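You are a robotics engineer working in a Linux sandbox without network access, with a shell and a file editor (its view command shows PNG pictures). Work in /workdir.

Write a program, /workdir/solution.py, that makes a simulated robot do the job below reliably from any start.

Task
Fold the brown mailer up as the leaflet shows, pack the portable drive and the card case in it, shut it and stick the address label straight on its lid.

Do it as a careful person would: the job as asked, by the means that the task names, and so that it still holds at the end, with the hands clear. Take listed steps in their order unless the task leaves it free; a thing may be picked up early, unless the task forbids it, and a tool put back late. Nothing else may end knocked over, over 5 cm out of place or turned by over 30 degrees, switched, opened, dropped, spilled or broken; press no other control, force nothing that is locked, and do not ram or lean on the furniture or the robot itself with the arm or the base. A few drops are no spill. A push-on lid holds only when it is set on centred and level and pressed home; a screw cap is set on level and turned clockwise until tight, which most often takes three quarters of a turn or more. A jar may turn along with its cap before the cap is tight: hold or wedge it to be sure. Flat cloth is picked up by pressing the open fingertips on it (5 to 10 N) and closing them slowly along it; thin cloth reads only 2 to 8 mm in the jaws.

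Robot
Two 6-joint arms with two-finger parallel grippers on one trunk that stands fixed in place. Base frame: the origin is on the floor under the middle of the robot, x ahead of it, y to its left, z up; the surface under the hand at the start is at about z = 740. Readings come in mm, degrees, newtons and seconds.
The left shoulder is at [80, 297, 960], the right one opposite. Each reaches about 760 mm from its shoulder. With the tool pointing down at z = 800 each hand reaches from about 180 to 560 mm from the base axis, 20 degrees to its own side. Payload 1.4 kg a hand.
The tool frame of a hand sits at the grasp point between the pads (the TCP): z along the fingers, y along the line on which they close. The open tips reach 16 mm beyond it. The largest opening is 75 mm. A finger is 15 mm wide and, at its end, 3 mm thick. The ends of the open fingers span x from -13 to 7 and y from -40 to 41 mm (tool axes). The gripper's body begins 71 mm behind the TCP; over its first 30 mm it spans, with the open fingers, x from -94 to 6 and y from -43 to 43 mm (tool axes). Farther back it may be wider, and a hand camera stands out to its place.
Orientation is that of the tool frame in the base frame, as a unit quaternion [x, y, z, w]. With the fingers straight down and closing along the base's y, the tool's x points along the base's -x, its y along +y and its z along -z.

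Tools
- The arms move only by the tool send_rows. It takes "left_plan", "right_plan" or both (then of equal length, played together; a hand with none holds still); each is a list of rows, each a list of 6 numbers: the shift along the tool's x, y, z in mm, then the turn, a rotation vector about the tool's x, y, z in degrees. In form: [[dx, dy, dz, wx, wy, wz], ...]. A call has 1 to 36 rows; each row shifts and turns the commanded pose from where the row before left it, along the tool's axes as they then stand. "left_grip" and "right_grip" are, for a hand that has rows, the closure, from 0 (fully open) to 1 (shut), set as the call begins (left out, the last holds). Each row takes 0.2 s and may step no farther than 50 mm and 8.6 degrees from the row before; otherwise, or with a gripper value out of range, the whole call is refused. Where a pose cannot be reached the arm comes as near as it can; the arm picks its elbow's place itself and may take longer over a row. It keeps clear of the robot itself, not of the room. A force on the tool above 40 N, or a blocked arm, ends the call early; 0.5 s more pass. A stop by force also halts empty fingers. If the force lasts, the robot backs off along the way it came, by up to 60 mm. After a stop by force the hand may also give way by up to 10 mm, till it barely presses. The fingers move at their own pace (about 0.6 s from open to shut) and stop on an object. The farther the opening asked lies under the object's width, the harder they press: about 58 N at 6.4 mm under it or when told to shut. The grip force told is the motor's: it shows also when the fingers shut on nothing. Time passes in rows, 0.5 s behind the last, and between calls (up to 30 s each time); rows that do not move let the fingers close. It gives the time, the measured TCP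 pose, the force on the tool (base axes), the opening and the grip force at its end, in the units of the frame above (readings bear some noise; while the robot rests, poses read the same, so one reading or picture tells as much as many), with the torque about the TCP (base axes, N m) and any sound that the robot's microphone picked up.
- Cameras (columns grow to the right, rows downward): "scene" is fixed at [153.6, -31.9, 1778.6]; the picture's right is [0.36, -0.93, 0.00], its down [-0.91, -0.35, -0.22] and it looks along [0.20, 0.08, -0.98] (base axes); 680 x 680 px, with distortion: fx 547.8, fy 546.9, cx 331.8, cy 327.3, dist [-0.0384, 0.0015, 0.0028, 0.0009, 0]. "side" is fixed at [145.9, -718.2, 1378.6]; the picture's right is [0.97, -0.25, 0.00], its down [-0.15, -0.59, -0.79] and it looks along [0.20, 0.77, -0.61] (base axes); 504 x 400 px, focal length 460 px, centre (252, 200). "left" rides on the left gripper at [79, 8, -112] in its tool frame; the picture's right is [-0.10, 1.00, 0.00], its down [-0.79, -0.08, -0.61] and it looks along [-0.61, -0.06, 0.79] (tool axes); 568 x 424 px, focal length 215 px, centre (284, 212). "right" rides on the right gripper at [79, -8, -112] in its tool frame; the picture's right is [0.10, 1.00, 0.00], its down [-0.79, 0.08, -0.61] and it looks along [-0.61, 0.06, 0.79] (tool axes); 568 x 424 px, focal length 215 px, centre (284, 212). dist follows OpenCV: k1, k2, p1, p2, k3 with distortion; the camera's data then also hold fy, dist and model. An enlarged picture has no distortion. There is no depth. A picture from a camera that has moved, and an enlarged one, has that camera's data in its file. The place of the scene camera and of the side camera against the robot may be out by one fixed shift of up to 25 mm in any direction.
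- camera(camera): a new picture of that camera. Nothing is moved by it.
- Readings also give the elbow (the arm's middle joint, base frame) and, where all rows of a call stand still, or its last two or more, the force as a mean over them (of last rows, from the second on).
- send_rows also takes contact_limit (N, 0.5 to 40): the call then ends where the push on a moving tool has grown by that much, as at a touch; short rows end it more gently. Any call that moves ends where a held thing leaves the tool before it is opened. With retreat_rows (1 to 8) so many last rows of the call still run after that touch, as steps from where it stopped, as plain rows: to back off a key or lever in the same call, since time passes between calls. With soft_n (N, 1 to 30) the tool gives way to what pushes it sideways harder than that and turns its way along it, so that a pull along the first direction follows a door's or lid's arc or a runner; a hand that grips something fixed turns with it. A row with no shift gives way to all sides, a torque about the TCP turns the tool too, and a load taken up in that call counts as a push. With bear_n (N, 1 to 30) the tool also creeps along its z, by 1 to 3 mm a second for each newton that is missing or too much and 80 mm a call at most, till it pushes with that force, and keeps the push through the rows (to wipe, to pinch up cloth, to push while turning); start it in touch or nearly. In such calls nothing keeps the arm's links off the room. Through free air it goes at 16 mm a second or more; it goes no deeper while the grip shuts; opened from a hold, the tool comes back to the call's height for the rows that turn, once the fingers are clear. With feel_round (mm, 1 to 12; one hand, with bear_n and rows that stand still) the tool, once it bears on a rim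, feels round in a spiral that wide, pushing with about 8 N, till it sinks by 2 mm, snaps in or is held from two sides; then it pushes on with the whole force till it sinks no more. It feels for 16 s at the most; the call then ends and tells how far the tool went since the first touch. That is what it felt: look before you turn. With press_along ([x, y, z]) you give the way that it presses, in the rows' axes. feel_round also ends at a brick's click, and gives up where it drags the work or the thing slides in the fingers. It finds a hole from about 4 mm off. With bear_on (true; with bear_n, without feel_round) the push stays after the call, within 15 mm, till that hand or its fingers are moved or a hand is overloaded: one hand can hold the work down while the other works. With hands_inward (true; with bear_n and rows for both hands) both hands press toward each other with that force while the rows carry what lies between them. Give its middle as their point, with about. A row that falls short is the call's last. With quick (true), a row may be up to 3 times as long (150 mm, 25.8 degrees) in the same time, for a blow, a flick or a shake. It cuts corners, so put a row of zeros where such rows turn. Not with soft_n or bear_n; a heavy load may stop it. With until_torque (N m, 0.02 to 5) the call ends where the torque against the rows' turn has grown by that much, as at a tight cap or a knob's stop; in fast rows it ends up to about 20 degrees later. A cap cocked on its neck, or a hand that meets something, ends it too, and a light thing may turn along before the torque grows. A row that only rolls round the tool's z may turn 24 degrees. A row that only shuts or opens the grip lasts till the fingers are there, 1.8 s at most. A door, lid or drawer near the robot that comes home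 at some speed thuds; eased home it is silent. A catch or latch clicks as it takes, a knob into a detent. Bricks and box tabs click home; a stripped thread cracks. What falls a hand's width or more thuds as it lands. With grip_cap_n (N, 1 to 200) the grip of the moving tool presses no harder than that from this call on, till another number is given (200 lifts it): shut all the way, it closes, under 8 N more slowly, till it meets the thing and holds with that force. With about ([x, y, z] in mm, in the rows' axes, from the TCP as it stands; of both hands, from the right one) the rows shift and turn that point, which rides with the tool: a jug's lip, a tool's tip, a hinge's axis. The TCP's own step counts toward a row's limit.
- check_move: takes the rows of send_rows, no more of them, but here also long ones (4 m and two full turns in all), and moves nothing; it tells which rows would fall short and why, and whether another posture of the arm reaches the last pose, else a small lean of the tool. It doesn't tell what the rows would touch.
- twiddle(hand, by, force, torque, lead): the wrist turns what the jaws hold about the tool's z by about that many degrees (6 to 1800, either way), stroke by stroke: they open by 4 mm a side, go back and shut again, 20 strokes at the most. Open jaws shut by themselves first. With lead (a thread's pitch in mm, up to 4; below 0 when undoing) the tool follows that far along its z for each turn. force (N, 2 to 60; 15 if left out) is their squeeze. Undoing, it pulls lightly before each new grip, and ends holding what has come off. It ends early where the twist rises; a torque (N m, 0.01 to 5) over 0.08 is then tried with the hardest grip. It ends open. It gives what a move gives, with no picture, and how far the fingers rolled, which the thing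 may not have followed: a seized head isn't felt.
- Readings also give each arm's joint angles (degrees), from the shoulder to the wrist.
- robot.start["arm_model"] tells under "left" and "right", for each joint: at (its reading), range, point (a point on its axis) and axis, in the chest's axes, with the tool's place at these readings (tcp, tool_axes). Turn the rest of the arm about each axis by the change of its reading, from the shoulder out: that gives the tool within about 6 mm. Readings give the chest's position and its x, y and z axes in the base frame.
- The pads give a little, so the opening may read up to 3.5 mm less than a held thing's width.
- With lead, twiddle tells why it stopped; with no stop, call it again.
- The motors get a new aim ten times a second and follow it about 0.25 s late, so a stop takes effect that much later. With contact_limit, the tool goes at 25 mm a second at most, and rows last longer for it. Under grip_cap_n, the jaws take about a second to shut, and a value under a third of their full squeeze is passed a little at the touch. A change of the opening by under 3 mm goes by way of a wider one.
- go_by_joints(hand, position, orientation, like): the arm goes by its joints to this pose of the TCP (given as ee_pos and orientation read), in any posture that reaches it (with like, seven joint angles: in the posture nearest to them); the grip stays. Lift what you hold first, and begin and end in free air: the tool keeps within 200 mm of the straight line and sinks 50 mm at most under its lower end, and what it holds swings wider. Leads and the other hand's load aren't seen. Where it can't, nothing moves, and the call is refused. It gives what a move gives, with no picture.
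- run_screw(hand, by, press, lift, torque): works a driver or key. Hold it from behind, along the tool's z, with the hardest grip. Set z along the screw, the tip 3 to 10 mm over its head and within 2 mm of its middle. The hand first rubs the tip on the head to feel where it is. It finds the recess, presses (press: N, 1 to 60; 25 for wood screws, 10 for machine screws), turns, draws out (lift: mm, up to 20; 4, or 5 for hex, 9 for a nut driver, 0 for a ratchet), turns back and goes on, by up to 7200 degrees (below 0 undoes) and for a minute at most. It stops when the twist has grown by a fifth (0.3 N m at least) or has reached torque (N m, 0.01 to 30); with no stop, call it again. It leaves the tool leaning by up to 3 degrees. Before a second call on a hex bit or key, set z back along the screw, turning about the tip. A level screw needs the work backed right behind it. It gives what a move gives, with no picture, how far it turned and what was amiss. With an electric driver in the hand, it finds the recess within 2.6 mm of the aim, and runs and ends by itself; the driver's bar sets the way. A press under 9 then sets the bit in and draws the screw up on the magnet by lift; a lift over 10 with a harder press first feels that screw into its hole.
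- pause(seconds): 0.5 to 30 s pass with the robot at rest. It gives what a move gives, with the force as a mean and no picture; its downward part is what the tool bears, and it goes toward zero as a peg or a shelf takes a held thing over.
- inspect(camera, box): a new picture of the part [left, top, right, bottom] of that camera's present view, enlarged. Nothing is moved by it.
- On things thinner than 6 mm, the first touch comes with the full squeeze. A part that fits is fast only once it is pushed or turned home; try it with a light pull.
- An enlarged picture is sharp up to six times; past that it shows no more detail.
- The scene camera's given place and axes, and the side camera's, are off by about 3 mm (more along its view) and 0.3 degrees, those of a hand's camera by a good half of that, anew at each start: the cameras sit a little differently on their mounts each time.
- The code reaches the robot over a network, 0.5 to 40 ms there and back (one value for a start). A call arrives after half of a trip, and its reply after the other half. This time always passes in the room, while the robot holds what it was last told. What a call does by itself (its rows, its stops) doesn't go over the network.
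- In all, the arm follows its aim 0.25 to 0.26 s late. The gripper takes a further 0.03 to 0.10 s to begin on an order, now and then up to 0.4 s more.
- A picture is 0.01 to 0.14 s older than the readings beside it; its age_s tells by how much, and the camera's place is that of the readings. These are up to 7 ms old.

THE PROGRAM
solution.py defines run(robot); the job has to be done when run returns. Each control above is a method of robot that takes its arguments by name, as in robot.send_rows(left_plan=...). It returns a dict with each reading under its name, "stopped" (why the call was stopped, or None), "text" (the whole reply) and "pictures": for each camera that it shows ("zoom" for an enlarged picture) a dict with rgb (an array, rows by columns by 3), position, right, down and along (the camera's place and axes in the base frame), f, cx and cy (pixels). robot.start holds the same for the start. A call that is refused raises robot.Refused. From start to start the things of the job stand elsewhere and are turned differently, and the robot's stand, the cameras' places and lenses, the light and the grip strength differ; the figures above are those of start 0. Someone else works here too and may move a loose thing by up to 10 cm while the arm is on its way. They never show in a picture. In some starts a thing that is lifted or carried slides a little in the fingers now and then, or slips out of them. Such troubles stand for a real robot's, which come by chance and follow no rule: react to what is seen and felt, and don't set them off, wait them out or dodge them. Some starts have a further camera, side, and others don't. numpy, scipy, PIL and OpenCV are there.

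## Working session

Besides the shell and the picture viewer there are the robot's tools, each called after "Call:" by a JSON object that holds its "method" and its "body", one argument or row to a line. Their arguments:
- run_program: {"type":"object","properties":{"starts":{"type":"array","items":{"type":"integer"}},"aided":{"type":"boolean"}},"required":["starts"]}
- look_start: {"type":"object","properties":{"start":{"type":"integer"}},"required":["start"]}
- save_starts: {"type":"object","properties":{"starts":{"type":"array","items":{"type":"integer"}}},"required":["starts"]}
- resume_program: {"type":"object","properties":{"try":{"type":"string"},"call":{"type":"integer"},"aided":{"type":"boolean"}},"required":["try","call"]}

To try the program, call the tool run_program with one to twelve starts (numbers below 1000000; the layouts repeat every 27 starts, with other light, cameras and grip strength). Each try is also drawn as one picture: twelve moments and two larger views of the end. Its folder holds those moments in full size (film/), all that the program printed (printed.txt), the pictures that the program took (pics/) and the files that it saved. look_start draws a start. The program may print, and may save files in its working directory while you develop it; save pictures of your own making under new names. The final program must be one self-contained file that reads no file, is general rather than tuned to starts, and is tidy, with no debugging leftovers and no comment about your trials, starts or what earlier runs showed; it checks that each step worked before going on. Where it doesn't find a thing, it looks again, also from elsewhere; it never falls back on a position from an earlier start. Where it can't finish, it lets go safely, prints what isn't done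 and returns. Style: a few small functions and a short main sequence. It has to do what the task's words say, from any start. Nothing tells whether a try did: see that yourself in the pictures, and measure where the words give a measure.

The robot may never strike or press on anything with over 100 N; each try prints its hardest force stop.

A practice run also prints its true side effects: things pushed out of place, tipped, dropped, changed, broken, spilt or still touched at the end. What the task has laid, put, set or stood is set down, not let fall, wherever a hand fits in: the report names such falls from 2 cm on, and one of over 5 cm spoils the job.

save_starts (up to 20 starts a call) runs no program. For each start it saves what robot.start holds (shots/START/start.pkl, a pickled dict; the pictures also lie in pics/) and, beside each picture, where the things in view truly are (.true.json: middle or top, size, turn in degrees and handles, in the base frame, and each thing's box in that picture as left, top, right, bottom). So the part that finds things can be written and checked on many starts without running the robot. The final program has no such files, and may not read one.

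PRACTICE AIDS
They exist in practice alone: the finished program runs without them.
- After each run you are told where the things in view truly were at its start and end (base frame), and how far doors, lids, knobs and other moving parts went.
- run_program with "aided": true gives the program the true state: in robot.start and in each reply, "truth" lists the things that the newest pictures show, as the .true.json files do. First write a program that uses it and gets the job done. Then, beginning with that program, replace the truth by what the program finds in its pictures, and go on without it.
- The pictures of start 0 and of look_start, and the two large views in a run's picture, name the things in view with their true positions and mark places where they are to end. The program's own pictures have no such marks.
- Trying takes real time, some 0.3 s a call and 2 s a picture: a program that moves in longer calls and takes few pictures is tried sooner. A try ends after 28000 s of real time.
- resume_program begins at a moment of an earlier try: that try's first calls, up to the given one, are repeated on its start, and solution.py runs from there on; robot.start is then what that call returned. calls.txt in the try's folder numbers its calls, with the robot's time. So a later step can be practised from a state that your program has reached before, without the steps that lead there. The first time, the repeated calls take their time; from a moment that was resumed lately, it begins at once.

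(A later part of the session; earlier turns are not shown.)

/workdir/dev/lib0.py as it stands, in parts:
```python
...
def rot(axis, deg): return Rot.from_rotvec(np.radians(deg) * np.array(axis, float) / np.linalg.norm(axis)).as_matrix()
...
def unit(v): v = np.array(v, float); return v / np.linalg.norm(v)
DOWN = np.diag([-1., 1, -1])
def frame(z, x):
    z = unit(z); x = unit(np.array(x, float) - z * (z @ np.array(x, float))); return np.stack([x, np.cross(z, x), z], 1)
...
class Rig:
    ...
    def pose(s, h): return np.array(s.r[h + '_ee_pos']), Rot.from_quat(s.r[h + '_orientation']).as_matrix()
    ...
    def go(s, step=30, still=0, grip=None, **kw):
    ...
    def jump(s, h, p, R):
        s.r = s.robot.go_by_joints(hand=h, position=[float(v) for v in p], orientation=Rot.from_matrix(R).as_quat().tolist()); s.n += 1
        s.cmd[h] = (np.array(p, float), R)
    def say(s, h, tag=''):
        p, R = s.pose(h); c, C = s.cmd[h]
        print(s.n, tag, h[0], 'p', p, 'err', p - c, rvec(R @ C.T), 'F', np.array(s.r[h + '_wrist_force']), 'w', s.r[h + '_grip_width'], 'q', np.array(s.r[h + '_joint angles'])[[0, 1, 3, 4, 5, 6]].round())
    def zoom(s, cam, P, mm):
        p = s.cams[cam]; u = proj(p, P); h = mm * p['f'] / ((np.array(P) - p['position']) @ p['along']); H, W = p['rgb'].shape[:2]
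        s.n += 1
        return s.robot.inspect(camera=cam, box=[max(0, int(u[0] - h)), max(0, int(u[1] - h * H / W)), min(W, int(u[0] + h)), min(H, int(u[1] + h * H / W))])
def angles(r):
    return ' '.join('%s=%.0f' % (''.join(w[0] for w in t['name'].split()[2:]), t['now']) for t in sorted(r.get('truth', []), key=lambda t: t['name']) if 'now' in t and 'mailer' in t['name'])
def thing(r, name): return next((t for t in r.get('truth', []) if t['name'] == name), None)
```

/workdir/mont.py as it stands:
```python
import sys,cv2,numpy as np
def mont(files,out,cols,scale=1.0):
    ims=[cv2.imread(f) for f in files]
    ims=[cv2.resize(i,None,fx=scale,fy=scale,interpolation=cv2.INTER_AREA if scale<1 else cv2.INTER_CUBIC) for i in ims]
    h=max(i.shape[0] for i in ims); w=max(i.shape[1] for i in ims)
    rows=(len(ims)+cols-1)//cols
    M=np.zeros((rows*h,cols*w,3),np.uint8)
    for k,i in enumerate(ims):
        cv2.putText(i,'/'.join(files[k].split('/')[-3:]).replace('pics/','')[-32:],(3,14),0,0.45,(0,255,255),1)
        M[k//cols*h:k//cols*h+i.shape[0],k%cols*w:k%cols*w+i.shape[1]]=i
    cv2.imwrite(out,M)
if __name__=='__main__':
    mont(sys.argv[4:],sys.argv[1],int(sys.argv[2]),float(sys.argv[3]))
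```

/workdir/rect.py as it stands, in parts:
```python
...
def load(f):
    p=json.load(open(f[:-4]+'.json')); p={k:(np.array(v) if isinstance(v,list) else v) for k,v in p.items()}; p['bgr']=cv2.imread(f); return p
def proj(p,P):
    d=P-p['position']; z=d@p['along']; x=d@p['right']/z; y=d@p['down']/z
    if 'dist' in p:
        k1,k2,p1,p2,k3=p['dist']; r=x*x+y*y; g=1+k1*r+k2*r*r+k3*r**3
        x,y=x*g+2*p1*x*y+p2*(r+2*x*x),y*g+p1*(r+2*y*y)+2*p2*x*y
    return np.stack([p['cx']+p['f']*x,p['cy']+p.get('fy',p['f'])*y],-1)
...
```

```bash
cd /workdir; cat runs/005_start10/printed.txt | cut -c1-260 | head -60; cat runs/005_start10/calls.txt | head -12; python3 -c "import scipy,cv2,numpy;print(scipy.__version__,cv2.__version__,numpy.__version__)"; python3 -c "import matplotlib" ; which gcc g++ cc
```

```text
2  r p [ 349.8 -200.2  900.2] err [-0.2 -0.2  0.2] [ 0.1 -0.1 -0. ] F [-0.3  0.5  0.5] w 75.1 q [ 17.  19. 101.  60.  90.  17.]
[]
3  r p [ 349.8 -200.3  900.2] err [-0.2 -0.3  0.2] [ 0.1 -0.1 -0.1] F [-1.2 -0.6  0.4] w 75.1 q [ 17.  19. 101.  60.  90.  17.]
4  r p [450.3 -99.8 800.8] err [0.3 0.2 0.8] [ 0.1 -0.1  0.2] F [-2.8 -2.1 -0.4] w 75.1 q [25. 55. 65. 60. 90. 24.]
[]
5  r p [450.7 -99.9 800.5] err [0.7 0.1 0.5] [ 0.2 -0.1  0.2] F [-2.4 -0.5  0.2] w 75.1 q [25. 55. 65. 60. 90. 24.]
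6  r p [450.5 -99.9 799.3] err [ 0.5  0.1 -0.7] [ 0.1  0.1 -0.1] F [-3.3 -2.1  1. ] w 75.1 q [ 28.  56.  63.  61.  90. -12.]
[]
7  r p [451.  -99.6 799.8] err [ 1.   0.4 -0.2] [ 0.1  0.  -0.1] F [-0.3 -0.6 -0.2] w 75.1 q [ 28.  56.  63.  61.  90. -12.]
8  r p [349.7 -99.2 799.7] err [-0.3  0.8 -0.3] [ 0.2 -0.   0.2] F [ 1.   1.4 -0.8] w 75.1 q [ 39.  19. 129.   8. 108.  35.]
[]
9  r p [349.5 -99.3 799.5] err [-0.5  0.7 -0.5] [0.1 0.1 0.1] F [ 1.   0.8 -0.2] w 75.1 q [ 39.  19. 129.   8. 108.  35.]
10  r p [ 349.4 -200.5  900.1] err [-0.6 -0.5  0.1] [ 0.2 -0.1 -0.2] F [-2.  -0.3  0. ] w 75.1 q [ 16.  19. 101.  60.  90.  17.]
[]
11  r p [ 349.6 -200.6  900.2] err [-0.4 -0.6  0.2] [ 0.1 -0.2 -0.2] F [-0.7 -0.2 -0.1] w 75.1 q [ 16.  19. 101.  60.  90.  17.]
time_s: 12.7
left_ee_pos: [249.3, 520.1, 1000.2]
left_orientation: [-0.003, 1.0, 0.003, 0.001]
left_wrist_force: [-0.5, -0.8, 0.2]
left_wrist_torque: [0.01, 0.04, -0.01]
left_grip_width: 74.8
left_finger_force: 0.1
left_joint angles: [-43.3, 10.6, 0.0, 88.4, 80.8, 90.2, -43.0]
left_elbow: [109.4, 345.9, 1219.6]
right_ee_pos: [349.4, -200.5, 900.1]
right_orientation: [0.002, 1.0, 0.002, 0.001]
right_wrist_force: [-2.0, -0.3, 0.0]
right_wrist_torque: [0.01, -0.04, 0.01]
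right_grip_width: 75.1
right_finger_force: 0.0
right_joint angles: [16.5, 18.7, 0.0, 101.1, 60.0, 89.9, 16.7]
right_elbow: [159.8, -268.4, 1211.8]
right joints allow a turn about the tool's z of: [100.0, -140.0]
chest position: [0.2, -0.2, 960.0]
chest axes: [[1.0, 0.0, 0.0], [0.0, 1.0, 0.0], [0.0, 0.0, 1.0]]
dict_keys(['stopped', 'text', 'time_s', 'left_ee_pos', 'left_orientation', 'left_wrist_force', 'left_wrist_torque', 'left_grip_width', 'left_finger_force', 'left_joint angles', 'left_elbow', 'right_ee_pos', 'right_orientation', 'right_wrist_force', 'right_wris
12  r p [ 350.7 -200.6  900.2] err [-0.3 -0.6  0.2] [ 0.1 -0.3 -0.2] F [-1.7  0.2  0.3] w 75.1 q [ 16.  19. 101.  60.  90.  17.]
13  r p [ 351.7 -200.6  899.5] err [-0.3 -0.6 -0.5] [ 0.1 -0.2 -0.2] F [-1.7 -0.8 -0.3] w 75.1 q [ 16.  19. 101.  60.  90.  17.]
14  r p [ 352.6 -200.5  899.4] err [-0.4 -0.5 -0.6] [ 0.1 -0.2 -0.2] F [-1.9  0.7  0.2] w 75.1 q [ 16.  19. 100.  60.  90.  17.]
15  r p [ 353.9 -200.4  899.4] err [-0.1 -0.4 -0.6] [ 0.1 -0.2 -0.2] F [-0.3  0.   1. ] w 75.1 q [ 16.  20. 100.  60.  90.  17.]
16  r p [ 353.2 -200.6  899.1] err [ 0.2 -0.6 -0.9] [ 0.1 -0.1 -0.2] F [-1.1 -0.1  0.4] w 75.1 q [ 16.  20. 100.  60.  90.  17.]
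17  r p [ 352.1 -200.3  899. ] err [ 0.1 -0.3 -1. ] [ 0.1 -0.1 -0.1] F [ 0.9  0.6 -0.7] w 75.1 q [ 16.  19. 100.  60.  90.  17.]
18  r p [ 351.2 -200.1  899.5] err [ 0.2 -0.1 -0.5] [ 0.1 -0.1 -0.1] F [ 0.7  0.7 -0.6] w 75.1 q [ 16.  19. 101.  60.  90.  17.]
19  r p [ 350.3 -200.2  899.1] err [ 0.3 -0.2 -0.9] [ 0.  -0.1 -0. ] F [1.3 0.3 1. ] w 75.1 q [ 17.  19. 101.  60.  90.  17.]
20  r p [ 349.  -200.3  899. ] err [ 0.  -0.3 -1. ] [ 0.  0. -0.] F [ 1.4  0.2 -0.4] w 75.1 q [ 17.  19. 101.  60.  90.  17.]
21  r p [ 348.9 -200.4  899. ] err [ 0.9 -0.4 -1. ] [ 0.  0. -0.] F [ 1.5 -0.6  0.5] w 75.1 q [ 17.  19. 101.  60.  90.  17.]
22  r p [ 348.9 -200.3  899. ] err [ 0.9 -0.3  0. ] [ 0.  0. -0.] F [0.5 0.4 0.3] w 75.1 q [ 17.  19. 101.  60.  90.  17.]
23  r p [ 348.5 -200.5  897.5] err [ 0.5 -0.5 -0.5] [ 0.  0. -0.] F [0.1 1.2 0.5] w 75.1 q [ 17.  19. 102.  60.  90.  17.]
24  r p [ 347.8 -200.1  896.3] err [-0.2 -0.1 -0.7] [ 0.  0. -0.] F [ 1.  -0.1  0. ] w 75.1 q [ 17.  19. 102.  59.  90.  17.]
25  r p [ 347.8 -200.1  896.2] err [-0.2 -0.1  0.2] [ 0.  0. -0.] F [0.4 0.4 0.6] w 75.1 q [ 17.  19. 102.  59.  90.  17.]
26  r p [ 348.5 -200.3  895.7] err [ 0.5 -0.3  0.7] [ 0.1 -0.1 -0.1] F [ 0.1 -0.7 -0.3] w 75.1 q [ 17.  19. 102.  59.  90.  17.]
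27  r p [ 347.9 -200.1  894.1] err [-0.1 -0.1  0.1] [ 0.1 -0.1 -0. ] F [ 0.6 -0.6  0.4] w 75.1 q [ 17.  19. 102.  59.  90.  17.]
Traceback (most recent call last):
  File "solution.py", line 78, in run
    g.jump('right',p,R); g.go(right=[],still=2,grip=grip); g.say('right')
    ~~~~~~^^^^^^^^^^^^^
1 0.9 s go_by_joints
2 2.2 s send_rows
3 3.1 s send_rows
4 4.8 s send_rows
5 5.7 s send_rows
6 7.4 s send_rows
7 8.3 s send_rows
8 10.3 s send_rows
9 11.2 s send_rows
10 12.7 s send_rows
11 13.6 s send_rows
12 14.3 s send_rows
1.16.1 4.12.0 2.3.5Traceback (most recent call last):
  File "<string>", line 1, in <module>
    import matplotlib
ModuleNotFoundError: No module named 'matplotlib'
which: no gcc in (/usr/local/sbin:/usr/local/bin:/usr/sbin:/usr/bin:/sbin:/bin)
which: no g++ in (/usr/local/sbin:/usr/local/bin:/usr/sbin:/usr/bin:/sbin:/bin)
which: no cc in (/usr/local/sbin:/usr/local/bin:/usr/sbin:/usr/bin:/sbin:/bin)
```

```bash
cd /workdir; cat > dev/e1.py <<'E'
def run(robot):
    g=Rig(robot)
    g.jump('left',[250,520,1000],DOWN)
    sc=g.cams['scene']
    for grip,xx in ((1,[0,0,-1]),(1,[0,-1,0]),(0,[0,0,-1])):
        R=frame([1,0,0],xx); p=np.array([500,-150,1250.])
        v=unit(p-sc['position']); R=frame(np.array([1,0,0])-v*v[0],v if xx[2] else xx)
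        if not xx[2]: R=frame(R[:,2],np.cross(R[:,2],v)*-1 if np.cross(R[:,2],v)[1]>0 else np.cross(R[:,2],v))
        g.jump('right',p,R); g.go(right=[],still=2,grip=grip); g.say('right')
        r=g.zoom('scene',p-R[:,2]*70,130)
        pickle.dump((r['pictures']['zoom'],g.pose('right')),open(f'g{g.n}.pkl','wb'))
E
cat dev/lib0.py dev/e1.py > solution.py
```

```text
(no output)
```

Call:
{"method": "run_program", "body": {
  "starts": [10]
}}

```text
start 10: the program ran to its end; ended at 8 s after 10 calls; force stops 0; side effects: none; picture: runs/006_start10/film.png
truly, at the start (base frame, mm): brown mailer middle [397.0, -44.0, 741.0], turned -90.0 degrees; portable drive middle [362.0, 283.0, 749.0], turned -15.0 degrees; brown mailer inside top [401.0, -44.0, 743.0], turned -90.0 degrees; card case middle [584.0, 210.0, 748.0], turned 147.0 degrees; address label middle [527.0, -394.0, 815.0], turned -88.0 degrees; brown mailer right front ear middle [304.0, -166.0, 741.0], turned to -0.0 degrees (shut 90.0, open 0.0); brown mailer front wall middle [304.0, -44.0, 741.0], turned to 0.0 degrees (shut 90.0, open 0.0); brown mailer right outer wall middle [396.0, -174.0, 741.0], turned to 0.0 degrees (shut 90.0, open 0.0); brown mailer right wall top middle [396.0, -209.0, 741.0], turned to 0.0 degrees (shut 90.0, open 0.0); brown mailer right inner wall middle [395.0, -243.0, 741.0], turned to 0.0 degrees (shut 90.0, open 0.0); brown mailer right back ear middle [488.0, -167.0, 741.0], turned to 0.0 degrees (shut 90.0, open 0.0); brown mailer back wall middle [490.0, -45.0, 741.0], turned to -0.0 degrees (shut 90.0, open 0.0); brown mailer left front ear middle [306.0, 79.0, 741.0], turned to -0.0 degrees (shut 90.0, open 0.0); brown mailer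 left outer wall middle [397.0, 86.0, 741.0], turned to 0.0 degrees (shut 90.0, open 0.0); brown mailer left wall top middle [397.0, 121.0, 741.0], turned to 0.0 degrees (shut 90.0, open 0.0); brown mailer right lid wing middle [581.0, -156.0, 741.0], turned to 0.0 degrees (shut 90.0, open 0.0)
truly, at the end (base frame, mm): brown mailer middle [397.0, -44.0, 741.0], turned -90.0 degrees; portable drive middle [362.0, 283.0, 749.0], turned -15.0 degrees; brown mailer inside top [401.0, -44.0, 743.0], turned -90.0 degrees; card case middle [584.0, 210.0, 748.0], turned 147.0 degrees; address label middle [527.0, -394.0, 815.0], turned -88.0 degrees
truly, parts that move: brown mailer right front ear turns from 90 (shut) to 0 (open) degrees: -0 at the start, -0 to -0 on the way, -0 at the end; brown mailer front wall turns from 90 (shut) to 0 (open) degrees: 0 at the start, 0 to 0 on the way, 0 at the end; brown mailer right outer wall turns from 90 (shut) to 0 (open) degrees: 0 at the start, 0 to 0 on the way, 0 at the end; brown mailer right wall top turns from 90 (shut) to 0 (open) degrees: 0 at the start, 0 to 0 on the way, 0 at the end; brown mailer right inner wall turns from 90 (shut) to 0 (open) degrees: 0 at the start, 0 to 0 on the way, 0 at the end; brown mailer right back ear turns from 90 (shut) to 0 (open) degrees: 0 at the start, 0 to 0 on the way, 0 at the end; brown mailer back wall turns from 90 (shut) to 0 (open) degrees: -0 at the start, -0 to -0 on the way, -0 at the end; brown mailer left front ear turns from 90 (shut) to 0 (open) degrees: -0 at the start, -0 to -0 on the way, -0 at the end
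3  r p [ 499.9 -149.7 1250.3] err [-0.1  0.3  0.3] [ 0.2 -0.1  0.1] F [0.8 0.7 0.1] w 0.1 q [ 28.  -6. 118. -48. 113. -19.]
6  r p [ 500.2 -150.2 1249.5] err [ 0.2 -0.2 -0.5] [-0.2  0.2  0. ] F [0.2 0.1 0.8] w 0.1 q [  32.    4.  119.  -60.  116. -111.]
9  r p [ 500.2 -150.  1250.5] err [0.2 0.  0.5] [-0.2 -0.2 -0.3] F [-0.5 -0.8  0. ] w 74.9 q [ 28.  -6. 118. -49. 113. -19.]
```

```bash
cd /workdir; cat > t.py <<'E'
import pickle,cv2,numpy as np,glob
from rect import proj
o=[]
for n,ax in ((4,1),(7,0),(10,1)):
    p,(c,R)=pickle.load(open(f'runs/006_start10/g{n}.pkl','rb'))
    s=2.5
    zz,aa=np.meshgrid(np.arange(-200,40,1/s),np.arange(-125,125,1/s),indexing='ij')
    q=proj(p,c+zz[...,None]*R[:,2]+aa[...,None]*R[:,ax]).astype(np.float32)
    im=cv2.remap(p['rgb'][...,::-1],q[...,0],q[...,1],cv2.INTER_CUBIC); im=cv2.convertScaleAbs(im,alpha=2)
    for z in range(-200,40,20):
        cv2.putText(im,str(z),(2,int((z+200)*s)+4),0,0.4,(0,255,255))
        for a in range(-120,121,20): cv2.circle(im,(int((a+125)*s),int((z+200)*s)),1,(0,0,255),-1)
    for a in range(-120,121,20): cv2.putText(im,str(a),(int((a+125)*s)-10,595),0,0.4,(0,255,255))
    o.append(im)
cv2.imwrite('m.png',np.hstack(o))
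E
python3 t.py
```

```text
(no output)
```

View /workdir/m.png

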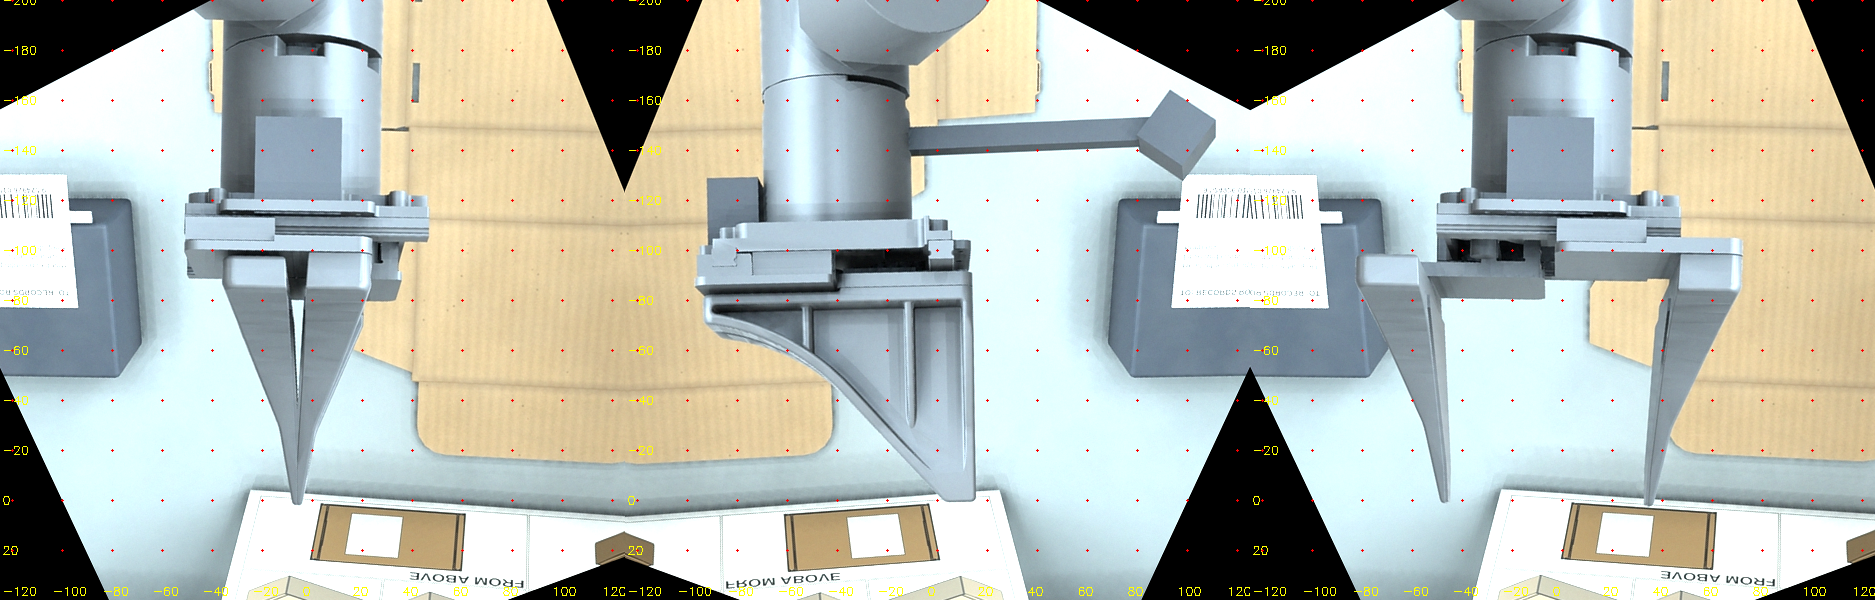

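```bash
cd /workdir; cat > dev/e2.py <<'E'
def run(robot):
    g=Rig(robot)
    m=thing(robot.start,'brown mailer'); c=np.array(m['centre']); c[2]=740; M=rot(Z,m['yaw']+90)
    W=lambda u,v,z: c+M@np.array([u,v,z],float)
    def look(tag):
        r=robot.camera(camera='side'); g.n+=1; m=thing(r,'brown mailer'); print('   ',g.n,tag,angles(r),m and (m['centre'],m['yaw'],m['tilt']))
    Rl=M@DOWN
    g.jump('left',W(0,60,120),Rl)
    g.go(left=[(W(0,60,35),Rl)],grip=1); g.say('left')
    g.go(left=[(W(0,60,5),Rl)],step=3,contact_limit=3); g.say('left','touch'); print(g.r['text'][:200])
    g.go(left=[],still=6,bear_n=10,bear_on=True); g.say('left','bear')
    R=M@rot(X,25)@DOWN
    off=np.array([0,-39,16.])
    T=lambda u,v,z,R=R: (W(u,v,z)-R@off,R)
    print(R)
    g.go(right=[T(0,-245,60),T(0,-245,15)],grip=0); g.say('right')
    g.go(right=[T(0,-245,-15)],step=2,contact_limit=2); g.say('right','touch')
    p,Rm=g.pose('right'); z0=(p+Rm@off)[2]-740; print('z0',z0)
    g.go(right=[],still=3); g.say('right','rest')
    g.cmd['right']=g.pose('right')
    for v in (-236,-232,-228,-224,-220):
        g.go(right=[T(0,v,z0)],step=2); g.say('right',v)
    look('pushed')
    for v,z in ((-219,3),(-215,8),(-205,20),(-195,40)):
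        g.go(right=[T(0,v,z0+z)],step=3); g.say('right',v); look('')
    g.zoom('side',W(0,-150,30),150)
E
cat dev/lib0.py dev/e2.py > solution.py
```

```text
(no output)
```

Call:
{"method": "run_program", "body": {
  "starts": [10],
  "aided": true
}}

```text
start 10: the program ran to its end; ended at 21 s after 22 calls; force stops 0; side effects: rp box is still touched; picture: runs/007_start10/film.png
truly, at the start (base frame, mm): brown mailer middle [397.0, -44.0, 741.0], turned -90.0 degrees; portable drive middle [362.0, 283.0, 749.0], turned -15.0 degrees; brown mailer inside top [401.0, -44.0, 743.0], turned -90.0 degrees; card case middle [584.0, 210.0, 748.0], turned 147.0 degrees; address label middle [527.0, -394.0, 815.0], turned -88.0 degrees; brown mailer right front ear middle [304.0, -166.0, 741.0], turned to -0.0 degrees (shut 90.0, open 0.0); brown mailer front wall middle [304.0, -44.0, 741.0], turned to 0.0 degrees (shut 90.0, open 0.0); brown mailer right outer wall middle [396.0, -174.0, 741.0], turned to 0.0 degrees (shut 90.0, open 0.0); brown mailer right wall top middle [396.0, -209.0, 741.0], turned to 0.0 degrees (shut 90.0, open 0.0); brown mailer right inner wall middle [395.0, -243.0, 741.0], turned to 0.0 degrees (shut 90.0, open 0.0); brown mailer right back ear middle [488.0, -167.0, 741.0], turned to 0.0 degrees (shut 90.0, open 0.0); brown mailer back wall middle [490.0, -45.0, 741.0], turned to -0.0 degrees (shut 90.0, open 0.0); brown mailer left front ear middle [306.0, 79.0, 741.0], turned to -0.0 degrees (shut 90.0, open 0.0); brown mailer left outer wall middle [397.0, 86.0, 741.0], turned to 0.0 degrees (shut 90.0, open 0.0); brown mailer left wall top middle [397.0, 121.0, 741.0], turned to 0.0 degrees (shut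 90.0, open 0.0); brown mailer right lid wing middle [581.0, -156.0, 741.0], turned to 0.0 degrees (shut 90.0, open 0.0)
truly, at the end (base frame, mm): brown mailer middle [397.0, -44.0, 741.0], turned -90.0 degrees; portable drive middle [362.0, 283.0, 749.0], turned -15.0 degrees; brown mailer inside top [401.0, -44.0, 743.0], turned -90.0 degrees; card case middle [584.0, 210.0, 748.0], turned 147.0 degrees; address label middle [527.0, -394.0, 815.0], turned -88.0 degrees; brown mailer left outer wall middle [397.0, 86.0, 741.0], turned to 0.0 degrees (shut 90.0, open 0.0); brown mailer right wall top middle [396.0, -209.0, 742.0], turned to -0.0 degrees (shut 90.0, open 0.0); brown mailer right inner wall middle [395.0, -243.0, 742.0], turned to -0.0 degrees (shut 90.0, open 0.0); brown mailer right outer wall middle [396.0, -174.0, 741.0], turned to -0.0 degrees (shut 90.0, open 0.0); brown mailer left wall top middle [397.0, 121.0, 742.0], turned to -0.0 degrees (shut 90.0, open 0.0); brown mailer left back ear middle [489.0, 78.0, 741.0], turned to 0.0 degrees (shut 90.0, open 0.0); brown mailer left front ear middle [305.0, 79.0, 742.0], turned to 0.0 degrees (shut 90.0, open 0.0); brown mailer back wall middle [490.0, -45.0, 741.0], turned to 0.0 degrees (shut 90.0, open 0.0); brown mailer front wall middle [304.0, -44.0, 742.0], turned to 0.0 degrees (shut 90.0, open 0.0); brown mailer right back ear middle [488.0, -167.0, 742.0], turned to -0.0 degrees (shut 90.0, open 0.0); brown mailer left inner wall middle [398.0, 155.0, 742.0], turned to -0.0 degrees (shut 90.0, open 0.0)
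truly, parts that move: brown mailer right front ear turns from 90 (shut) to 0 (open) degrees: -0 at the start, -0 to -0 on the way, -0 at the end; brown mailer front wall turns from 90 (shut) to 0 (open) degrees: 0 at the start, 0 to 0 on the way, 0 at the end; brown mailer right outer wall turns from 90 (shut) to 0 (open) degrees: 0 at the start, 0 to 0 on the way, -0 at the end; brown mailer right wall top turns from 90 (shut) to 0 (open) degrees: 0 at the start, 0 to 0 on the way, -0 at the end; brown mailer right inner wall turns from 90 (shut) to 0 (open) degrees: 0 at the start, 0 to 0 on the way, -0 at the end; brown mailer right back ear turns from 90 (shut) to 0 (open) degrees: 0 at the start, 0 to 0 on the way, -0 at the end; brown mailer back wall turns from 90 (shut) to 0 (open) degrees: -0 at the start, -0 to -0 on the way, 0 at the end; brown mailer left front ear turns from 90 (shut) to 0 (open) degrees: -0 at the start, -0 to -0 on the way, 0 at the end
ar l p [397.   15.6 759.3] err [ 0.6 -0.2 -9.6] [-0.3 -0.   0. ] F [ 1.8 -0.8 10.2] w 0.0 q [37. 58. 69. 53. 90. 37.]
[[-1.   0.   0. ]
 [ 0.   0.9  0.4]
 [ 0.   0.4 -0.9]]
5  r p [ 394.4 -259.9  788.1] err [-2.6  0.5  2.1] [-0.4  0.  -0.2] F [ 0.2 -0.1  0.5] w 75.1 q [ -4.  38. 104.  40.  66.  -5.]
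STOPPED stopped in row 2 (right hand): the force on the tool changed by as much as was asked; the commanded pose now lies on the row's line, as far along as the tool got
6 touch r p [ 394.5 -260.5  786.1] err [0. 0. 0.] [0. 0. 0.] F [ 0.2  0.6 -0.4] w 75.1 q [ -4.  38. 103.  40.  66.  -5.]
z0 15.31868421236868
7 rest r p [ 395.1 -259.8  786.4] err [0.6 0.7 0.3] [ 0.  -0.   0.1] F [-0.1 -0.4 -0.1] w 75.1 q [ -4.  38. 103.  40.  66.  -5.]
8 -236 r p [ 397.3 -252.6  786.7] err [ 0.3 -1.2  0.4] [ 0.1  0.  -0. ] F [-0.5  0.1  0.4] w 75.1 q [ -4.  39. 103.  40.  65.  -4.]
9 -232 r p [ 398.5 -248.7  786.6] err [ 1.5 -1.3  0.3] [ 0.1 -0.1 -0. ] F [ 1.3 -0.9 -0.3] w 75.1 q [ -3.  39. 103.  40.  65.  -3.]
10 -228 r p [ 398.2 -244.2  785.6] err [ 1.2 -0.8 -0.7] [ 0.1 -0.  -0. ] F [ 0.9 -0.5 -0.2] w 75.1 q [ -2.  39. 103.  39.  65.  -2.]
11 -224 r p [ 397.6 -241.   785.5] err [ 0.6 -1.6 -0.8] [ 0.1 -0.  -0. ] F [ 0.2  0.2 -0.2] w 75.1 q [ -2.  39. 103.  39.  65.  -2.]
12 -220 r p [ 397.6 -237.7  785.6] err [ 0.6 -2.3 -0.7] [0.1 0.1 0. ] F [ 0.6  0.7 -0.8] w 75.1 q [ -1.  39. 103.  39.  65.  -1.]
    13 pushed bw=0 fw=0 lbe=0 lfe=0 low=0 lwt=-0 rbe=-0 rfe=-0 riw=-0 row=-0 rwt=-0 ([397.0, -44.0, 741.0], -90.0, 0)
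14 -219 r p [ 398.  -236.6  788. ] err [ 1.  -2.2 -1.3] [ 0.1 -0.1 -0. ] F [ 0.   0.6 -0.1] w 75.1 q [ -1.  38. 103.  39.  65.  -1.]
    15  bw=0 fw=0 lbe=0 lfe=0 low=0 lwt=-0 rbe=-0 rfe=-0 riw=-0 row=-0 rwt=-0 ([397.0, -44.0, 741.0], -90.0, 0)
16 -215 r p [ 397.9 -232.8  793.3] err [ 0.9 -2.4 -1. ] [ 0.1 -0.1 -0. ] F [ 0.2 -0.7 -1.3] w 75.1 q [ -0.  37. 103.  39.  65.  -0.]
    17  bw=0 fw=0 lbe=0 lfe=0 low=0 lwt=-0 rbe=-0 rfe=-0 riw=-0 row=-0 rwt=-0 ([397.0, -44.0, 741.0], -90.0, 0)
18 -205 r p [ 398.1 -222.2  805.1] err [ 1.1 -1.8 -1.2] [ 0.1 -0.1 -0. ] F [-0.9 -1.1 -0.4] w 75.1 q [  1.  36. 103.  41.  65.   1.]
    19  bw=0 fw=0 lbe=0 lfe=0 low=0 lwt=-0 rbe=-0 rfe=-0 riw=-0 row=-0 rwt=-0 ([397.0, -44.0, 741.0], -90.0, 0)
20 -195 r p [ 398.1 -211.8  825.4] err [ 1.1 -1.4 -0.9] [ 0.1 -0.1 -0. ] F [-0.9 -0.6  0.2] w 75.1 q [  3.  33. 102.  44.  65.   3.]
    21  bw=0 fw=0 lbe=0 lfe=0 liw=-0 low=0 lwt=-0 rbe=-0 riw=-0 row=-0 rwt=-0 ([397.0, -44.0, 741.0], -90.0, 0)
```

```bash
cd /workdir; head -5 runs/007_start10/printed.txt | cut -c1-250; cat > dev/e2.py <<'E'
def run(robot):
    g=Rig(robot)
    m=thing(robot.start,'brown mailer'); c=np.array(m['centre']); c[2]=740; M=rot(Z,m['yaw']+90)
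    W=lambda u,v,z: c+M@np.array([u,v,z],float)
    def look(tag):
        r=robot.camera(camera='side'); g.n+=1; m=thing(r,'brown mailer'); print('   ',g.n,tag,angles(r),m and (m['centre'],m['yaw'],m['tilt']))
    Rl=M@DOWN
    g.jump('left',W(0,60,120),Rl)
    g.go(left=[(W(0,60,35),Rl)],grip=1)
    g.go(left=[(W(0,60,7),Rl)],step=5); g.say('left','touch')
    R=M@rot(X,25)@DOWN
    off=np.array([0,-39,16.])
    T=lambda u,v,z,R=R: (W(u,v,z)-R@off,R)
    g.go(right=[T(0,-245,60),T(0,-245,10)],grip=0); g.say('right')
    for z in (4,0,-3,-6):
        g.go(right=[T(0,-245,z)],step=2); g.say('right',z)
    p,Rm=g.pose('right'); z0=(p+Rm@off)[2]-740; print('z0',z0)
    for v in (-236,-232,-228,-224):
        g.go(right=[T(0,v,z0-1.5)],step=2); g.say('right',v)
    look('pushed')
    for v,z in ((-222,3),(-218,8),(-208,20),(-198,40)):
        g.go(right=[T(0,v,z0+z)],step=3); g.say('right',v); look('')
    g.zoom('side',W(0,-150,30),150)
E
cat dev/lib0.py dev/e2.py > solution.py
```

```text
2  l p [396.5  14.2 776.7] err [-0.5 -1.8  1.7] [-0.2  0.1  0. ] F [-2.3  1.1  1.3] w 0.0 q [37. 56. 68. 56. 90. 37.]
STOPPED stopped in row 4 (left hand): the force on the tool changed by as much as was asked; the commanded pose now lies on the row's line, as far along as the tool got
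3 touch l p [396.4  15.8 768.9] err [0. 0. 0.] [0. 0. 0.] F [-0.3 -0.7 -0.4] w 0.0 q [37. 57. 69. 54. 90. 37.]
time_s: 4.0
left_ee_pos: [396.4, 15.8, 768.9]
```

Call:
{"method": "run_program", "body": {
  "starts": [10],
  "aided": true
}}

```text
start 10: the program ran to its end; ended at 21 s after 22 calls; force stops 0; side effects: rp box is still touched; picture: runs/008_start10/film.png
truly, at the start (base frame, mm): brown mailer middle [397.0, -44.0, 741.0], turned -90.0 degrees; portable drive middle [362.0, 283.0, 749.0], turned -15.0 degrees; brown mailer inside top [401.0, -44.0, 743.0], turned -90.0 degrees; card case middle [584.0, 210.0, 748.0], turned 147.0 degrees; address label middle [527.0, -394.0, 815.0], turned -88.0 degrees; brown mailer right front ear middle [304.0, -166.0, 741.0], turned to -0.0 degrees (shut 90.0, open 0.0); brown mailer front wall middle [304.0, -44.0, 741.0], turned to 0.0 degrees (shut 90.0, open 0.0); brown mailer right outer wall middle [396.0, -174.0, 741.0], turned to 0.0 degrees (shut 90.0, open 0.0); brown mailer right wall top middle [396.0, -209.0, 741.0], turned to 0.0 degrees (shut 90.0, open 0.0); brown mailer right inner wall middle [395.0, -243.0, 741.0], turned to 0.0 degrees (shut 90.0, open 0.0); brown mailer right back ear middle [488.0, -167.0, 741.0], turned to 0.0 degrees (shut 90.0, open 0.0); brown mailer back wall middle [490.0, -45.0, 741.0], turned to -0.0 degrees (shut 90.0, open 0.0); brown mailer left front ear middle [306.0, 79.0, 741.0], turned to -0.0 degrees (shut 90.0, open 0.0); brown mailer left outer wall middle [397.0, 86.0, 741.0], turned to 0.0 degrees (shut 90.0, open 0.0); brown mailer left wall top middle [397.0, 121.0, 741.0], turned to 0.0 degrees (shut 90.0, open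 0.0); brown mailer right lid wing middle [581.0, -156.0, 741.0], turned to 0.0 degrees (shut 90.0, open 0.0)
truly, at the end (base frame, mm): brown mailer middle [397.0, -44.0, 741.0], turned -90.0 degrees; portable drive middle [362.0, 283.0, 749.0], turned -15.0 degrees; brown mailer inside top [401.0, -44.0, 743.0], turned -90.0 degrees; card case middle [584.0, 210.0, 748.0], turned 147.0 degrees; address label middle [527.0, -394.0, 815.0], turned -88.0 degrees; brown mailer left outer wall middle [397.0, 86.0, 741.0], turned to 0.0 degrees (shut 90.0, open 0.0); brown mailer right wall top middle [396.0, -209.0, 742.0], turned to -0.0 degrees (shut 90.0, open 0.0); brown mailer right inner wall middle [395.0, -243.0, 742.0], turned to -0.0 degrees (shut 90.0, open 0.0); brown mailer right outer wall middle [396.0, -174.0, 741.0], turned to -0.0 degrees (shut 90.0, open 0.0); brown mailer left wall top middle [397.0, 121.0, 742.0], turned to -0.0 degrees (shut 90.0, open 0.0); brown mailer left back ear middle [489.0, 78.0, 741.0], turned to 0.0 degrees (shut 90.0, open 0.0); brown mailer left front ear middle [305.0, 79.0, 742.0], turned to 0.0 degrees (shut 90.0, open 0.0); brown mailer back wall middle [490.0, -45.0, 741.0], turned to 0.0 degrees (shut 90.0, open 0.0); brown mailer front wall middle [304.0, -44.0, 742.0], turned to 0.0 degrees (shut 90.0, open 0.0); brown mailer right back ear middle [488.0, -167.0, 742.0], turned to -0.0 degrees (shut 90.0, open 0.0); brown mailer right front ear middle [304.0, -166.0, 742.0], turned to -0.0 degrees (shut 90.0, open 0.0)
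truly, parts that move: brown mailer right front ear turns from 90 (shut) to 0 (open) degrees: -0 at the start, -0 to -0 on the way, -0 at the end; brown mailer front wall turns from 90 (shut) to 0 (open) degrees: 0 at the start, 0 to 0 on the way, 0 at the end; brown mailer right outer wall turns from 90 (shut) to 0 (open) degrees: 0 at the start, 0 to 0 on the way, -0 at the end; brown mailer right wall top turns from 90 (shut) to 0 (open) degrees: 0 at the start, 0 to 0 on the way, -0 at the end; brown mailer right inner wall turns from 90 (shut) to 0 (open) degrees: 0 at the start, 0 to 0 on the way, -0 at the end; brown mailer right back ear turns from 90 (shut) to 0 (open) degrees: 0 at the start, 0 to 0 on the way, -0 at the end; brown mailer back wall turns from 90 (shut) to 0 (open) degrees: -0 at the start, -0 to -0 on the way, 0 at the end; brown mailer left front ear turns from 90 (shut) to 0 (open) degrees: -0 at the start, -0 to -0 on the way, 0 at the end
3 touch l p [396.3  14.6 757.9] err [-0.7 -1.4 10.9] [-0.6  0.5  0. ] F [ 0.2  1.4 18.1] w 0.2 q [37. 58. 69. 53. 89. 37.]
4  r p [ 395.5 -259.4  782.3] err [-1.5  1.   1.3] [-0.2  0.2 -0.2] F [ 0.9 -1.1  0.1] w 75.1 q [ -4.  39. 103.  40.  65.  -5.]
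5 4 r p [ 396.1 -260.   775.7] err [-0.9  0.4  0.7] [-0.2  0.2 -0.3] F [-0.5  0.3  1.6] w 75.1 q [ -4.  40. 103.  39.  65.  -5.]
6 0 r p [ 396.2 -260.4  771.9] err [-0.8  0.   0.9] [-0.2  0.2 -0.3] F [-1.6  0.4  3.6] w 75.0 q [ -5.  41. 103.  38.  65.  -5.]
7 -3 r p [ 396.  -259.5  771.5] err [-1.   0.9  3.5] [-0.   0.4 -0.1] F [ 0.4 -1.4  9.1] w 74.6 q [ -4.  41. 103.  38.  65.  -5.]
8 -6 r p [ 396.1 -259.6  771.1] err [-0.9  0.8  6.1] [ 0.2  0.7 -0.4] F [ 0.2 -1.9 14.9] w 74.5 q [ -5.  41. 103.  38.  65.  -5.]
z0 0.029874518822225582
9 -236 r p [ 395.8 -257.3  770.7] err [-1.2 -5.9  1.2] [-1.7  0.2  0. ] F [ 2.6 -4.3  7.7] w 74.9 q [ -4.  40. 104.  38.  67.  -4.]
10 -232 r p [ 395.8 -256.6  770.3] err [-1.2 -9.2  0.8] [-2.5  0.3  0.2] F [ 1.4 -5.5 10.5] w 74.9 q [ -3.  40. 104.  37.  68.  -4.]
11 -228 r p [ 395.5 -255.8  769.6] err [ -1.5 -12.4   0.1] [-3.4  0.3  0.4] F [ 0.3 -6.8  9.4] w 74.9 q [ -2.  40. 104.  37.  68.  -3.]
12 -224 r p [ 395.2 -255.   769. ] err [ -1.8 -15.6  -0.5] [-4.3  0.3  0.7] F [-0.1 -7.9 11.1] w 74.9 q [ -2.  40. 104.  37.  69.  -3.]
    13 pushed bw=0 fw=0 lbe=0 lfe=0 liw=-0 low=0 lwt=-0 rbe=-0 riw=-0 row=-0 rwt=-0 ([397.0, -44.0, 741.0], -90.0, 0)
14 -222 r p [ 394.8 -242.6  772.1] err [-2.2 -5.2 -1.9] [-1.6  0.3  0.3] F [ 0.9 -0.9  0.1] w 74.9 q [ -1.  40. 104.  37.  67.  -2.]
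    15  bw=0 fw=0 lbe=0 lfe=0 low=0 lwt=-0 rbe=-0 rfe=-0 riw=-0 row=0 rwt=-0 ([397.0, -44.0, 741.0], -90.0, 0)
16 -218 r p [ 396.6 -235.4  777.6] err [-0.4 -2.  -1.4] [-0.6  0.1  0. ] F [ 0.6 -0.1 -0.9] w 74.9 q [ -1.  39. 104.  37.  66.  -1.]
    17  bw=0 fw=0 lbe=0 lfe=0 low=0 lwt=-0 rbe=-0 rfe=-0 riw=-0 row=-0 rwt=-0 ([397.0, -44.0, 741.0], -90.0, 0)
18 -208 r p [ 397.4 -224.3  790.4] err [ 0.4 -0.9 -0.6] [-0.5  0.1  0. ] F [ 2.  -0.4 -1.8] w 74.9 q [  1.  38. 104.  38.  66.   1.]
    19  bw=0 fw=0 lbe=0 lfe=0 low=0 lwt=-0 rbe=-0 rfe=-0 riw=-0 row=-0 rwt=-0 ([397.0, -44.0, 741.0], -90.0, 0)
20 -198 r p [ 396.3 -214.2  809.7] err [-0.7 -0.8 -1.3] [-0.5  0.1  0. ] F [-1.5 -1.2 -0.4] w 74.9 q [  2.  35. 103.  41.  66.   3.]
    21  bw=0 fw=0 lbe=0 lfe=0 low=0 lwt=-0 rbe=-0 rfe=-0 riw=-0 row=-0 rwt=-0 ([397.0, -44.0, 741.0], -90.0, 0)
```

```bash
cd /workdir; cat > dev/e2.py <<'E'
def run(robot):
    g=Rig(robot)
    m=thing(robot.start,'brown mailer'); c=np.array(m['centre']); c[2]=740; M=rot(Z,m['yaw']+90)
    W=lambda u,v,z: c+M@np.array([u,v,z],float)
    def look(tag):
        r=robot.camera(camera='right'); g.n+=1; m=thing(r,'brown mailer'); print('   ',g.n,tag,angles(r),m and (m['centre'],m['yaw'],m['tilt']))
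    Rl=M@DOWN
    g.jump('left',W(0,60,120),Rl)
    g.go(left=[(W(0,60,35),Rl)],grip=1)
    g.go(left=[(W(0,60,9),Rl)],step=5); g.say('left','touch')
    R=M@rot(X,8)@DOWN
    off=np.array([0,-37.5,16.])
    T=lambda u,v,z,R=R: (W(u,v,z)-R@off,R)
    g.go(right=[T(0,-239,60),T(0,-239,10)],grip=0)
    g.go(right=[T(0,-239,-4)],step=3); g.say('right')
    p,Rm=g.pose('right'); z0=(p+Rm@off)[2]-740; print('z0',z0); look('')
    for v in (-232,-226,-220):
        g.go(right=[T(0,v,z0-1)],step=2); g.say('right',v)
    look('pushed')
    for v,z in ((-220,4),(-220,10),(-214,25),(-204,45)):
        g.go(right=[T(0,v,z0+z)],step=3); g.say('right',v); look('')
    g.zoom('side',W(0,-150,30),150)
E
cat dev/lib0.py dev/e2.py > solution.py
```

```text
(no output)
```

Call:
{"method": "run_program", "body": {
  "starts": [10],
  "aided": true
}}

```text
start 10: the program ran to its end; ended at 18 s after 19 calls; force stops 0; side effects: rp box is still touched; picture: runs/009_start10/film.png
truly, at the start (base frame, mm): brown mailer middle [397.0, -44.0, 741.0], turned -90.0 degrees; portable drive middle [362.0, 283.0, 749.0], turned -15.0 degrees; brown mailer inside top [401.0, -44.0, 743.0], turned -90.0 degrees; card case middle [584.0, 210.0, 748.0], turned 147.0 degrees; address label middle [527.0, -394.0, 815.0], turned -88.0 degrees; brown mailer right front ear middle [304.0, -166.0, 741.0], turned to -0.0 degrees (shut 90.0, open 0.0); brown mailer front wall middle [304.0, -44.0, 741.0], turned to 0.0 degrees (shut 90.0, open 0.0); brown mailer right outer wall middle [396.0, -174.0, 741.0], turned to 0.0 degrees (shut 90.0, open 0.0); brown mailer right wall top middle [396.0, -209.0, 741.0], turned to 0.0 degrees (shut 90.0, open 0.0); brown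 mailer right inner wall middle [395.0, -243.0, 741.0], turned to 0.0 degrees (shut 90.0, open 0.0); brown mailer right back ear middle [488.0, -167.0, 741.0], turned to 0.0 degrees (shut 90.0, open 0.0); brown mailer back wall middle [490.0, -45.0, 741.0], turned to -0.0 degrees (shut 90.0, open 0.0); brown mailer left front ear middle [306.0, 79.0, 741.0], turned to -0.0 degrees (shut 90.0, open 0.0); brown mailer left outer wall middle [397.0, 86.0, 741.0], turned to 0.0 degrees (shut 90.0, open 0.0); brown mailer left wall top middle [397.0, 121.0, 741.0], turned to 0.0 degrees (shut 90.0, open 0.0); brown mailer right lid wing middle [581.0, -156.0, 741.0], turned to 0.0 degrees (shut 90.0, open 0.0)
truly, at the end (base frame, mm): brown mailer middle [397.0, -44.0, 741.0], turned -90.0 degrees; portable drive middle [362.0, 283.0, 749.0], turned -15.0 degrees; brown mailer inside top [401.0, -44.0, 743.0], turned -90.0 degrees; card case middle [584.0, 210.0, 748.0], turned 147.0 degrees; address label middle [527.0, -394.0, 815.0], turned -88.0 degrees; brown mailer right wall top middle [396.0, -209.0, 742.0], turned to -0.4 degrees (shut 90.0, open 0.0); brown mailer left outer wall middle [397.0, 86.0, 742.0], turned to 0.0 degrees (shut 90.0, open 0.0); brown mailer right inner wall middle [395.0, -243.0, 742.0], turned to -0.3 degrees (shut 90.0, open 0.0); brown mailer right outer wall middle [396.0, -174.0, 742.0], turned to 0.4 degrees (shut 90.0, open 0.0); brown mailer left wall top middle [397.0, 121.0, 742.0], turned to -0.0 degrees (shut 90.0, open 0.0); brown mailer left back ear middle [489.0, 78.0, 742.0], turned to 0.0 degrees (shut 90.0, open 0.0); brown mailer left front ear middle [305.0, 79.0, 742.0], turned to 0.0 degrees (shut 90.0, open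 0.0); brown mailer back wall middle [490.0, -45.0, 741.0], turned to 0.0 degrees (shut 90.0, open 0.0); brown mailer front wall middle [304.0, -44.0, 742.0], turned to 0.0 degrees (shut 90.0, open 0.0); brown mailer right back ear middle [488.0, -167.0, 742.0], turned to -0.0 degrees (shut 90.0, open 0.0); brown mailer right front ear middle [304.0, -166.0, 742.0], turned to -0.0 degrees (shut 90.0, open 0.0)
truly, parts that move: brown mailer right front ear turns from 90 (shut) to 0 (open) degrees: -0 at the start, -0 to -0 on the way, -0 at the end; brown mailer front wall turns from 90 (shut) to 0 (open) degrees: 0 at the start, 0 to 0 on the way, 0 at the end; brown mailer right outer wall turns from 90 (shut) to 0 (open) degrees: 0 at the start, 0 to 5.3 on the way, 0.4 at the end; brown mailer right wall top turns from 90 (shut) to 0 (open) degrees: 0 at the start, -0.4 to 4.7 on the way, -0.4 at the end; brown mailer right inner wall turns from 90 (shut) to 0 (open) degrees: 0 at the start, -0.3 to 4.3 on the way, -0.3 at the end; brown mailer right back ear turns from 90 (shut) to 0 (open) degrees: 0 at the start, 0 to 0 on the way, -0 at the end; brown mailer back wall turns from 90 (shut) to 0 (open) degrees: -0 at the start, -0 to -0 on the way, 0 at the end; brown mailer left front ear turns from 90 (shut) to 0 (open) degrees: -0 at the start, -0 to -0 on the way, 0 at the end
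3 touch l p [396.7  14.8 758.7] err [-0.3 -1.2  9.7] [-0.3  0.3  0.1] F [-0.4  1.5 13.4] w 0.2 q [37. 58. 69. 53. 90. 37.]
5  r p [ 396.1 -247.7  760.4] err [-0.9  0.4  3.3] [-0.1  0.2  0.1] F [-1.2  0.1  7.1] w 75.0 q [  4.  40. 104.  35.  82.   4.]
z0 -0.6084634831180438
    6  bw=0 fw=0 lbe=0 lfe=0 low=0 lwt=-0 rbe=-0 rfe=-0 riw=-0 row=-0 rwt=-0 ([397.0, -44.0, 741.0], -90.0, 0)
7 -232 r p [ 395.7 -245.9  760.1] err [-1.3 -4.8  0.6] [-1.3  0.2  0.6] F [ 1.4 -1.9  3.1] w 75.1 q [  5.  40. 104.  36.  83.   5.]
8 -226 r p [ 395.4 -243.8  759.4] err [-1.6 -8.7 -0.1] [-2.3  0.2  0.8] F [ 1.  -2.7  3.8] w 75.1 q [  6.  40. 104.  36.  84.   5.]
9 -220 r p [ 395.1 -238.4  759.1] err [-1.9 -9.3 -0.4] [-2.3  0.3  0.8] F [-1.8 -4.   3.2] w 75.1 q [  7.  40. 104.  36.  84.   6.]
    10 pushed bw=0 fw=0 lbe=0 lfe=0 low=0 lwt=-0 rbe=-0 rfe=-0 riw=-0 row=-0 rwt=-0 ([397.0, -44.0, 741.0], -90.0, 0)
11 -220 r p [ 395.4 -235.6  761.2] err [-1.6 -6.5 -3.3] [-1.9  0.3  0.6] F [ 0.4 -2.5 -0.6] w 75.1 q [  7.  40. 104.  36.  84.   6.]
    12  bw=0 fw=0 lbe=0 lfe=0 low=0 lwt=-0 rbe=-0 rfe=-0 riw=-0 row=0 rwt=-0 ([397.0, -44.0, 741.0], -90.0, 0)
13 -220 r p [ 395.2 -235.6  767.6] err [-1.8 -6.5 -2.9] [-1.8  0.2  0.6] F [ 0.6 -1.8 -0.8] w 75.1 q [  7.  39. 104.  37.  84.   6.]
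    14  bw=0 fw=0 lbe=0 lfe=0 low=0 lwt=-0 rbe=-0 rfe=-0 riw=1 row=2 rwt=1 ([397.0, -44.0, 741.0], -90.0, 0)
15 -214 r p [ 395.3 -233.1  781.8] err [ -1.7 -10.   -3.7] [-2.4  0.2  0.8] F [ 0.4 -4.8 -0.5] w 75.1 q [  8.  37. 103.  40.  84.   7.]
    16  bw=0 fw=0 lbe=0 lfe=0 low=0 lwt=-0 rbe=-0 rfe=-0 riw=4 row=5 rwt=5 ([397.0, -44.0, 741.0], -90.0, 0)
17 -204 r p [ 396.6 -215.6  803.7] err [-0.4 -2.5 -1.8] [-0.4 -0.   0.3] F [ 0.5  0.2 -0.3] w 75.1 q [  9.  35. 101.  43.  82.   9.]
    18  bw=0 fw=0 lbe=0 lfe=0 low=0 lwt=-0 rbe=-0 rfe=-0 riw=-0 row=0 rwt=-0 ([397.0, -44.0, 741.0], -90.0, 0)
```

```bash
cd /workdir/runs/009_start10/pics; python3 ../../../mont.py /workdir/m.png 2 1.3 010_right.png 016_right.png
```

```text
[ WARN:0@0.008] global loadsave.cpp:275 findDecoder imread_('010_right.png'): can't open/read file: check file path/integrity
Traceback (most recent call last):
  File "/workdir/runs/009_start10/pics/../../../mont.py", line 13, in <module>
    mont(sys.argv[4:],sys.argv[1],int(sys.argv[2]),float(sys.argv[3]))
    ~~~~^^^^^^^^^^^^^^^^^^^^^^^^^^^^^^^^^^^^^^^^^^^^^^^^^^^^^^^^^^^^^^
  File "/workdir/runs/009_start10/pics/../../../mont.py", line 4, in mont
    ims=[cv2.resize(i,None,fx=scale,fy=scale,interpolation=cv2.INTER_AREA if scale<1 else cv2.INTER_CUBIC) for i in ims]
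         ~~~~~~~~~~^^^^^^^^^^^^^^^^^^^^^^^^^^^^^^^^^^^^^^^^^^^^^^^^^^^^^^^^^^^^^^^^^^^^^^^^^^^^^^^^^^^^^^^
cv2.error: OpenCV(4.12.0) /io/opencv/modules/imgproc/src/resize.cpp:4208: error: (-215:Assertion failed) !ssize.empty() in function 'resize'
```

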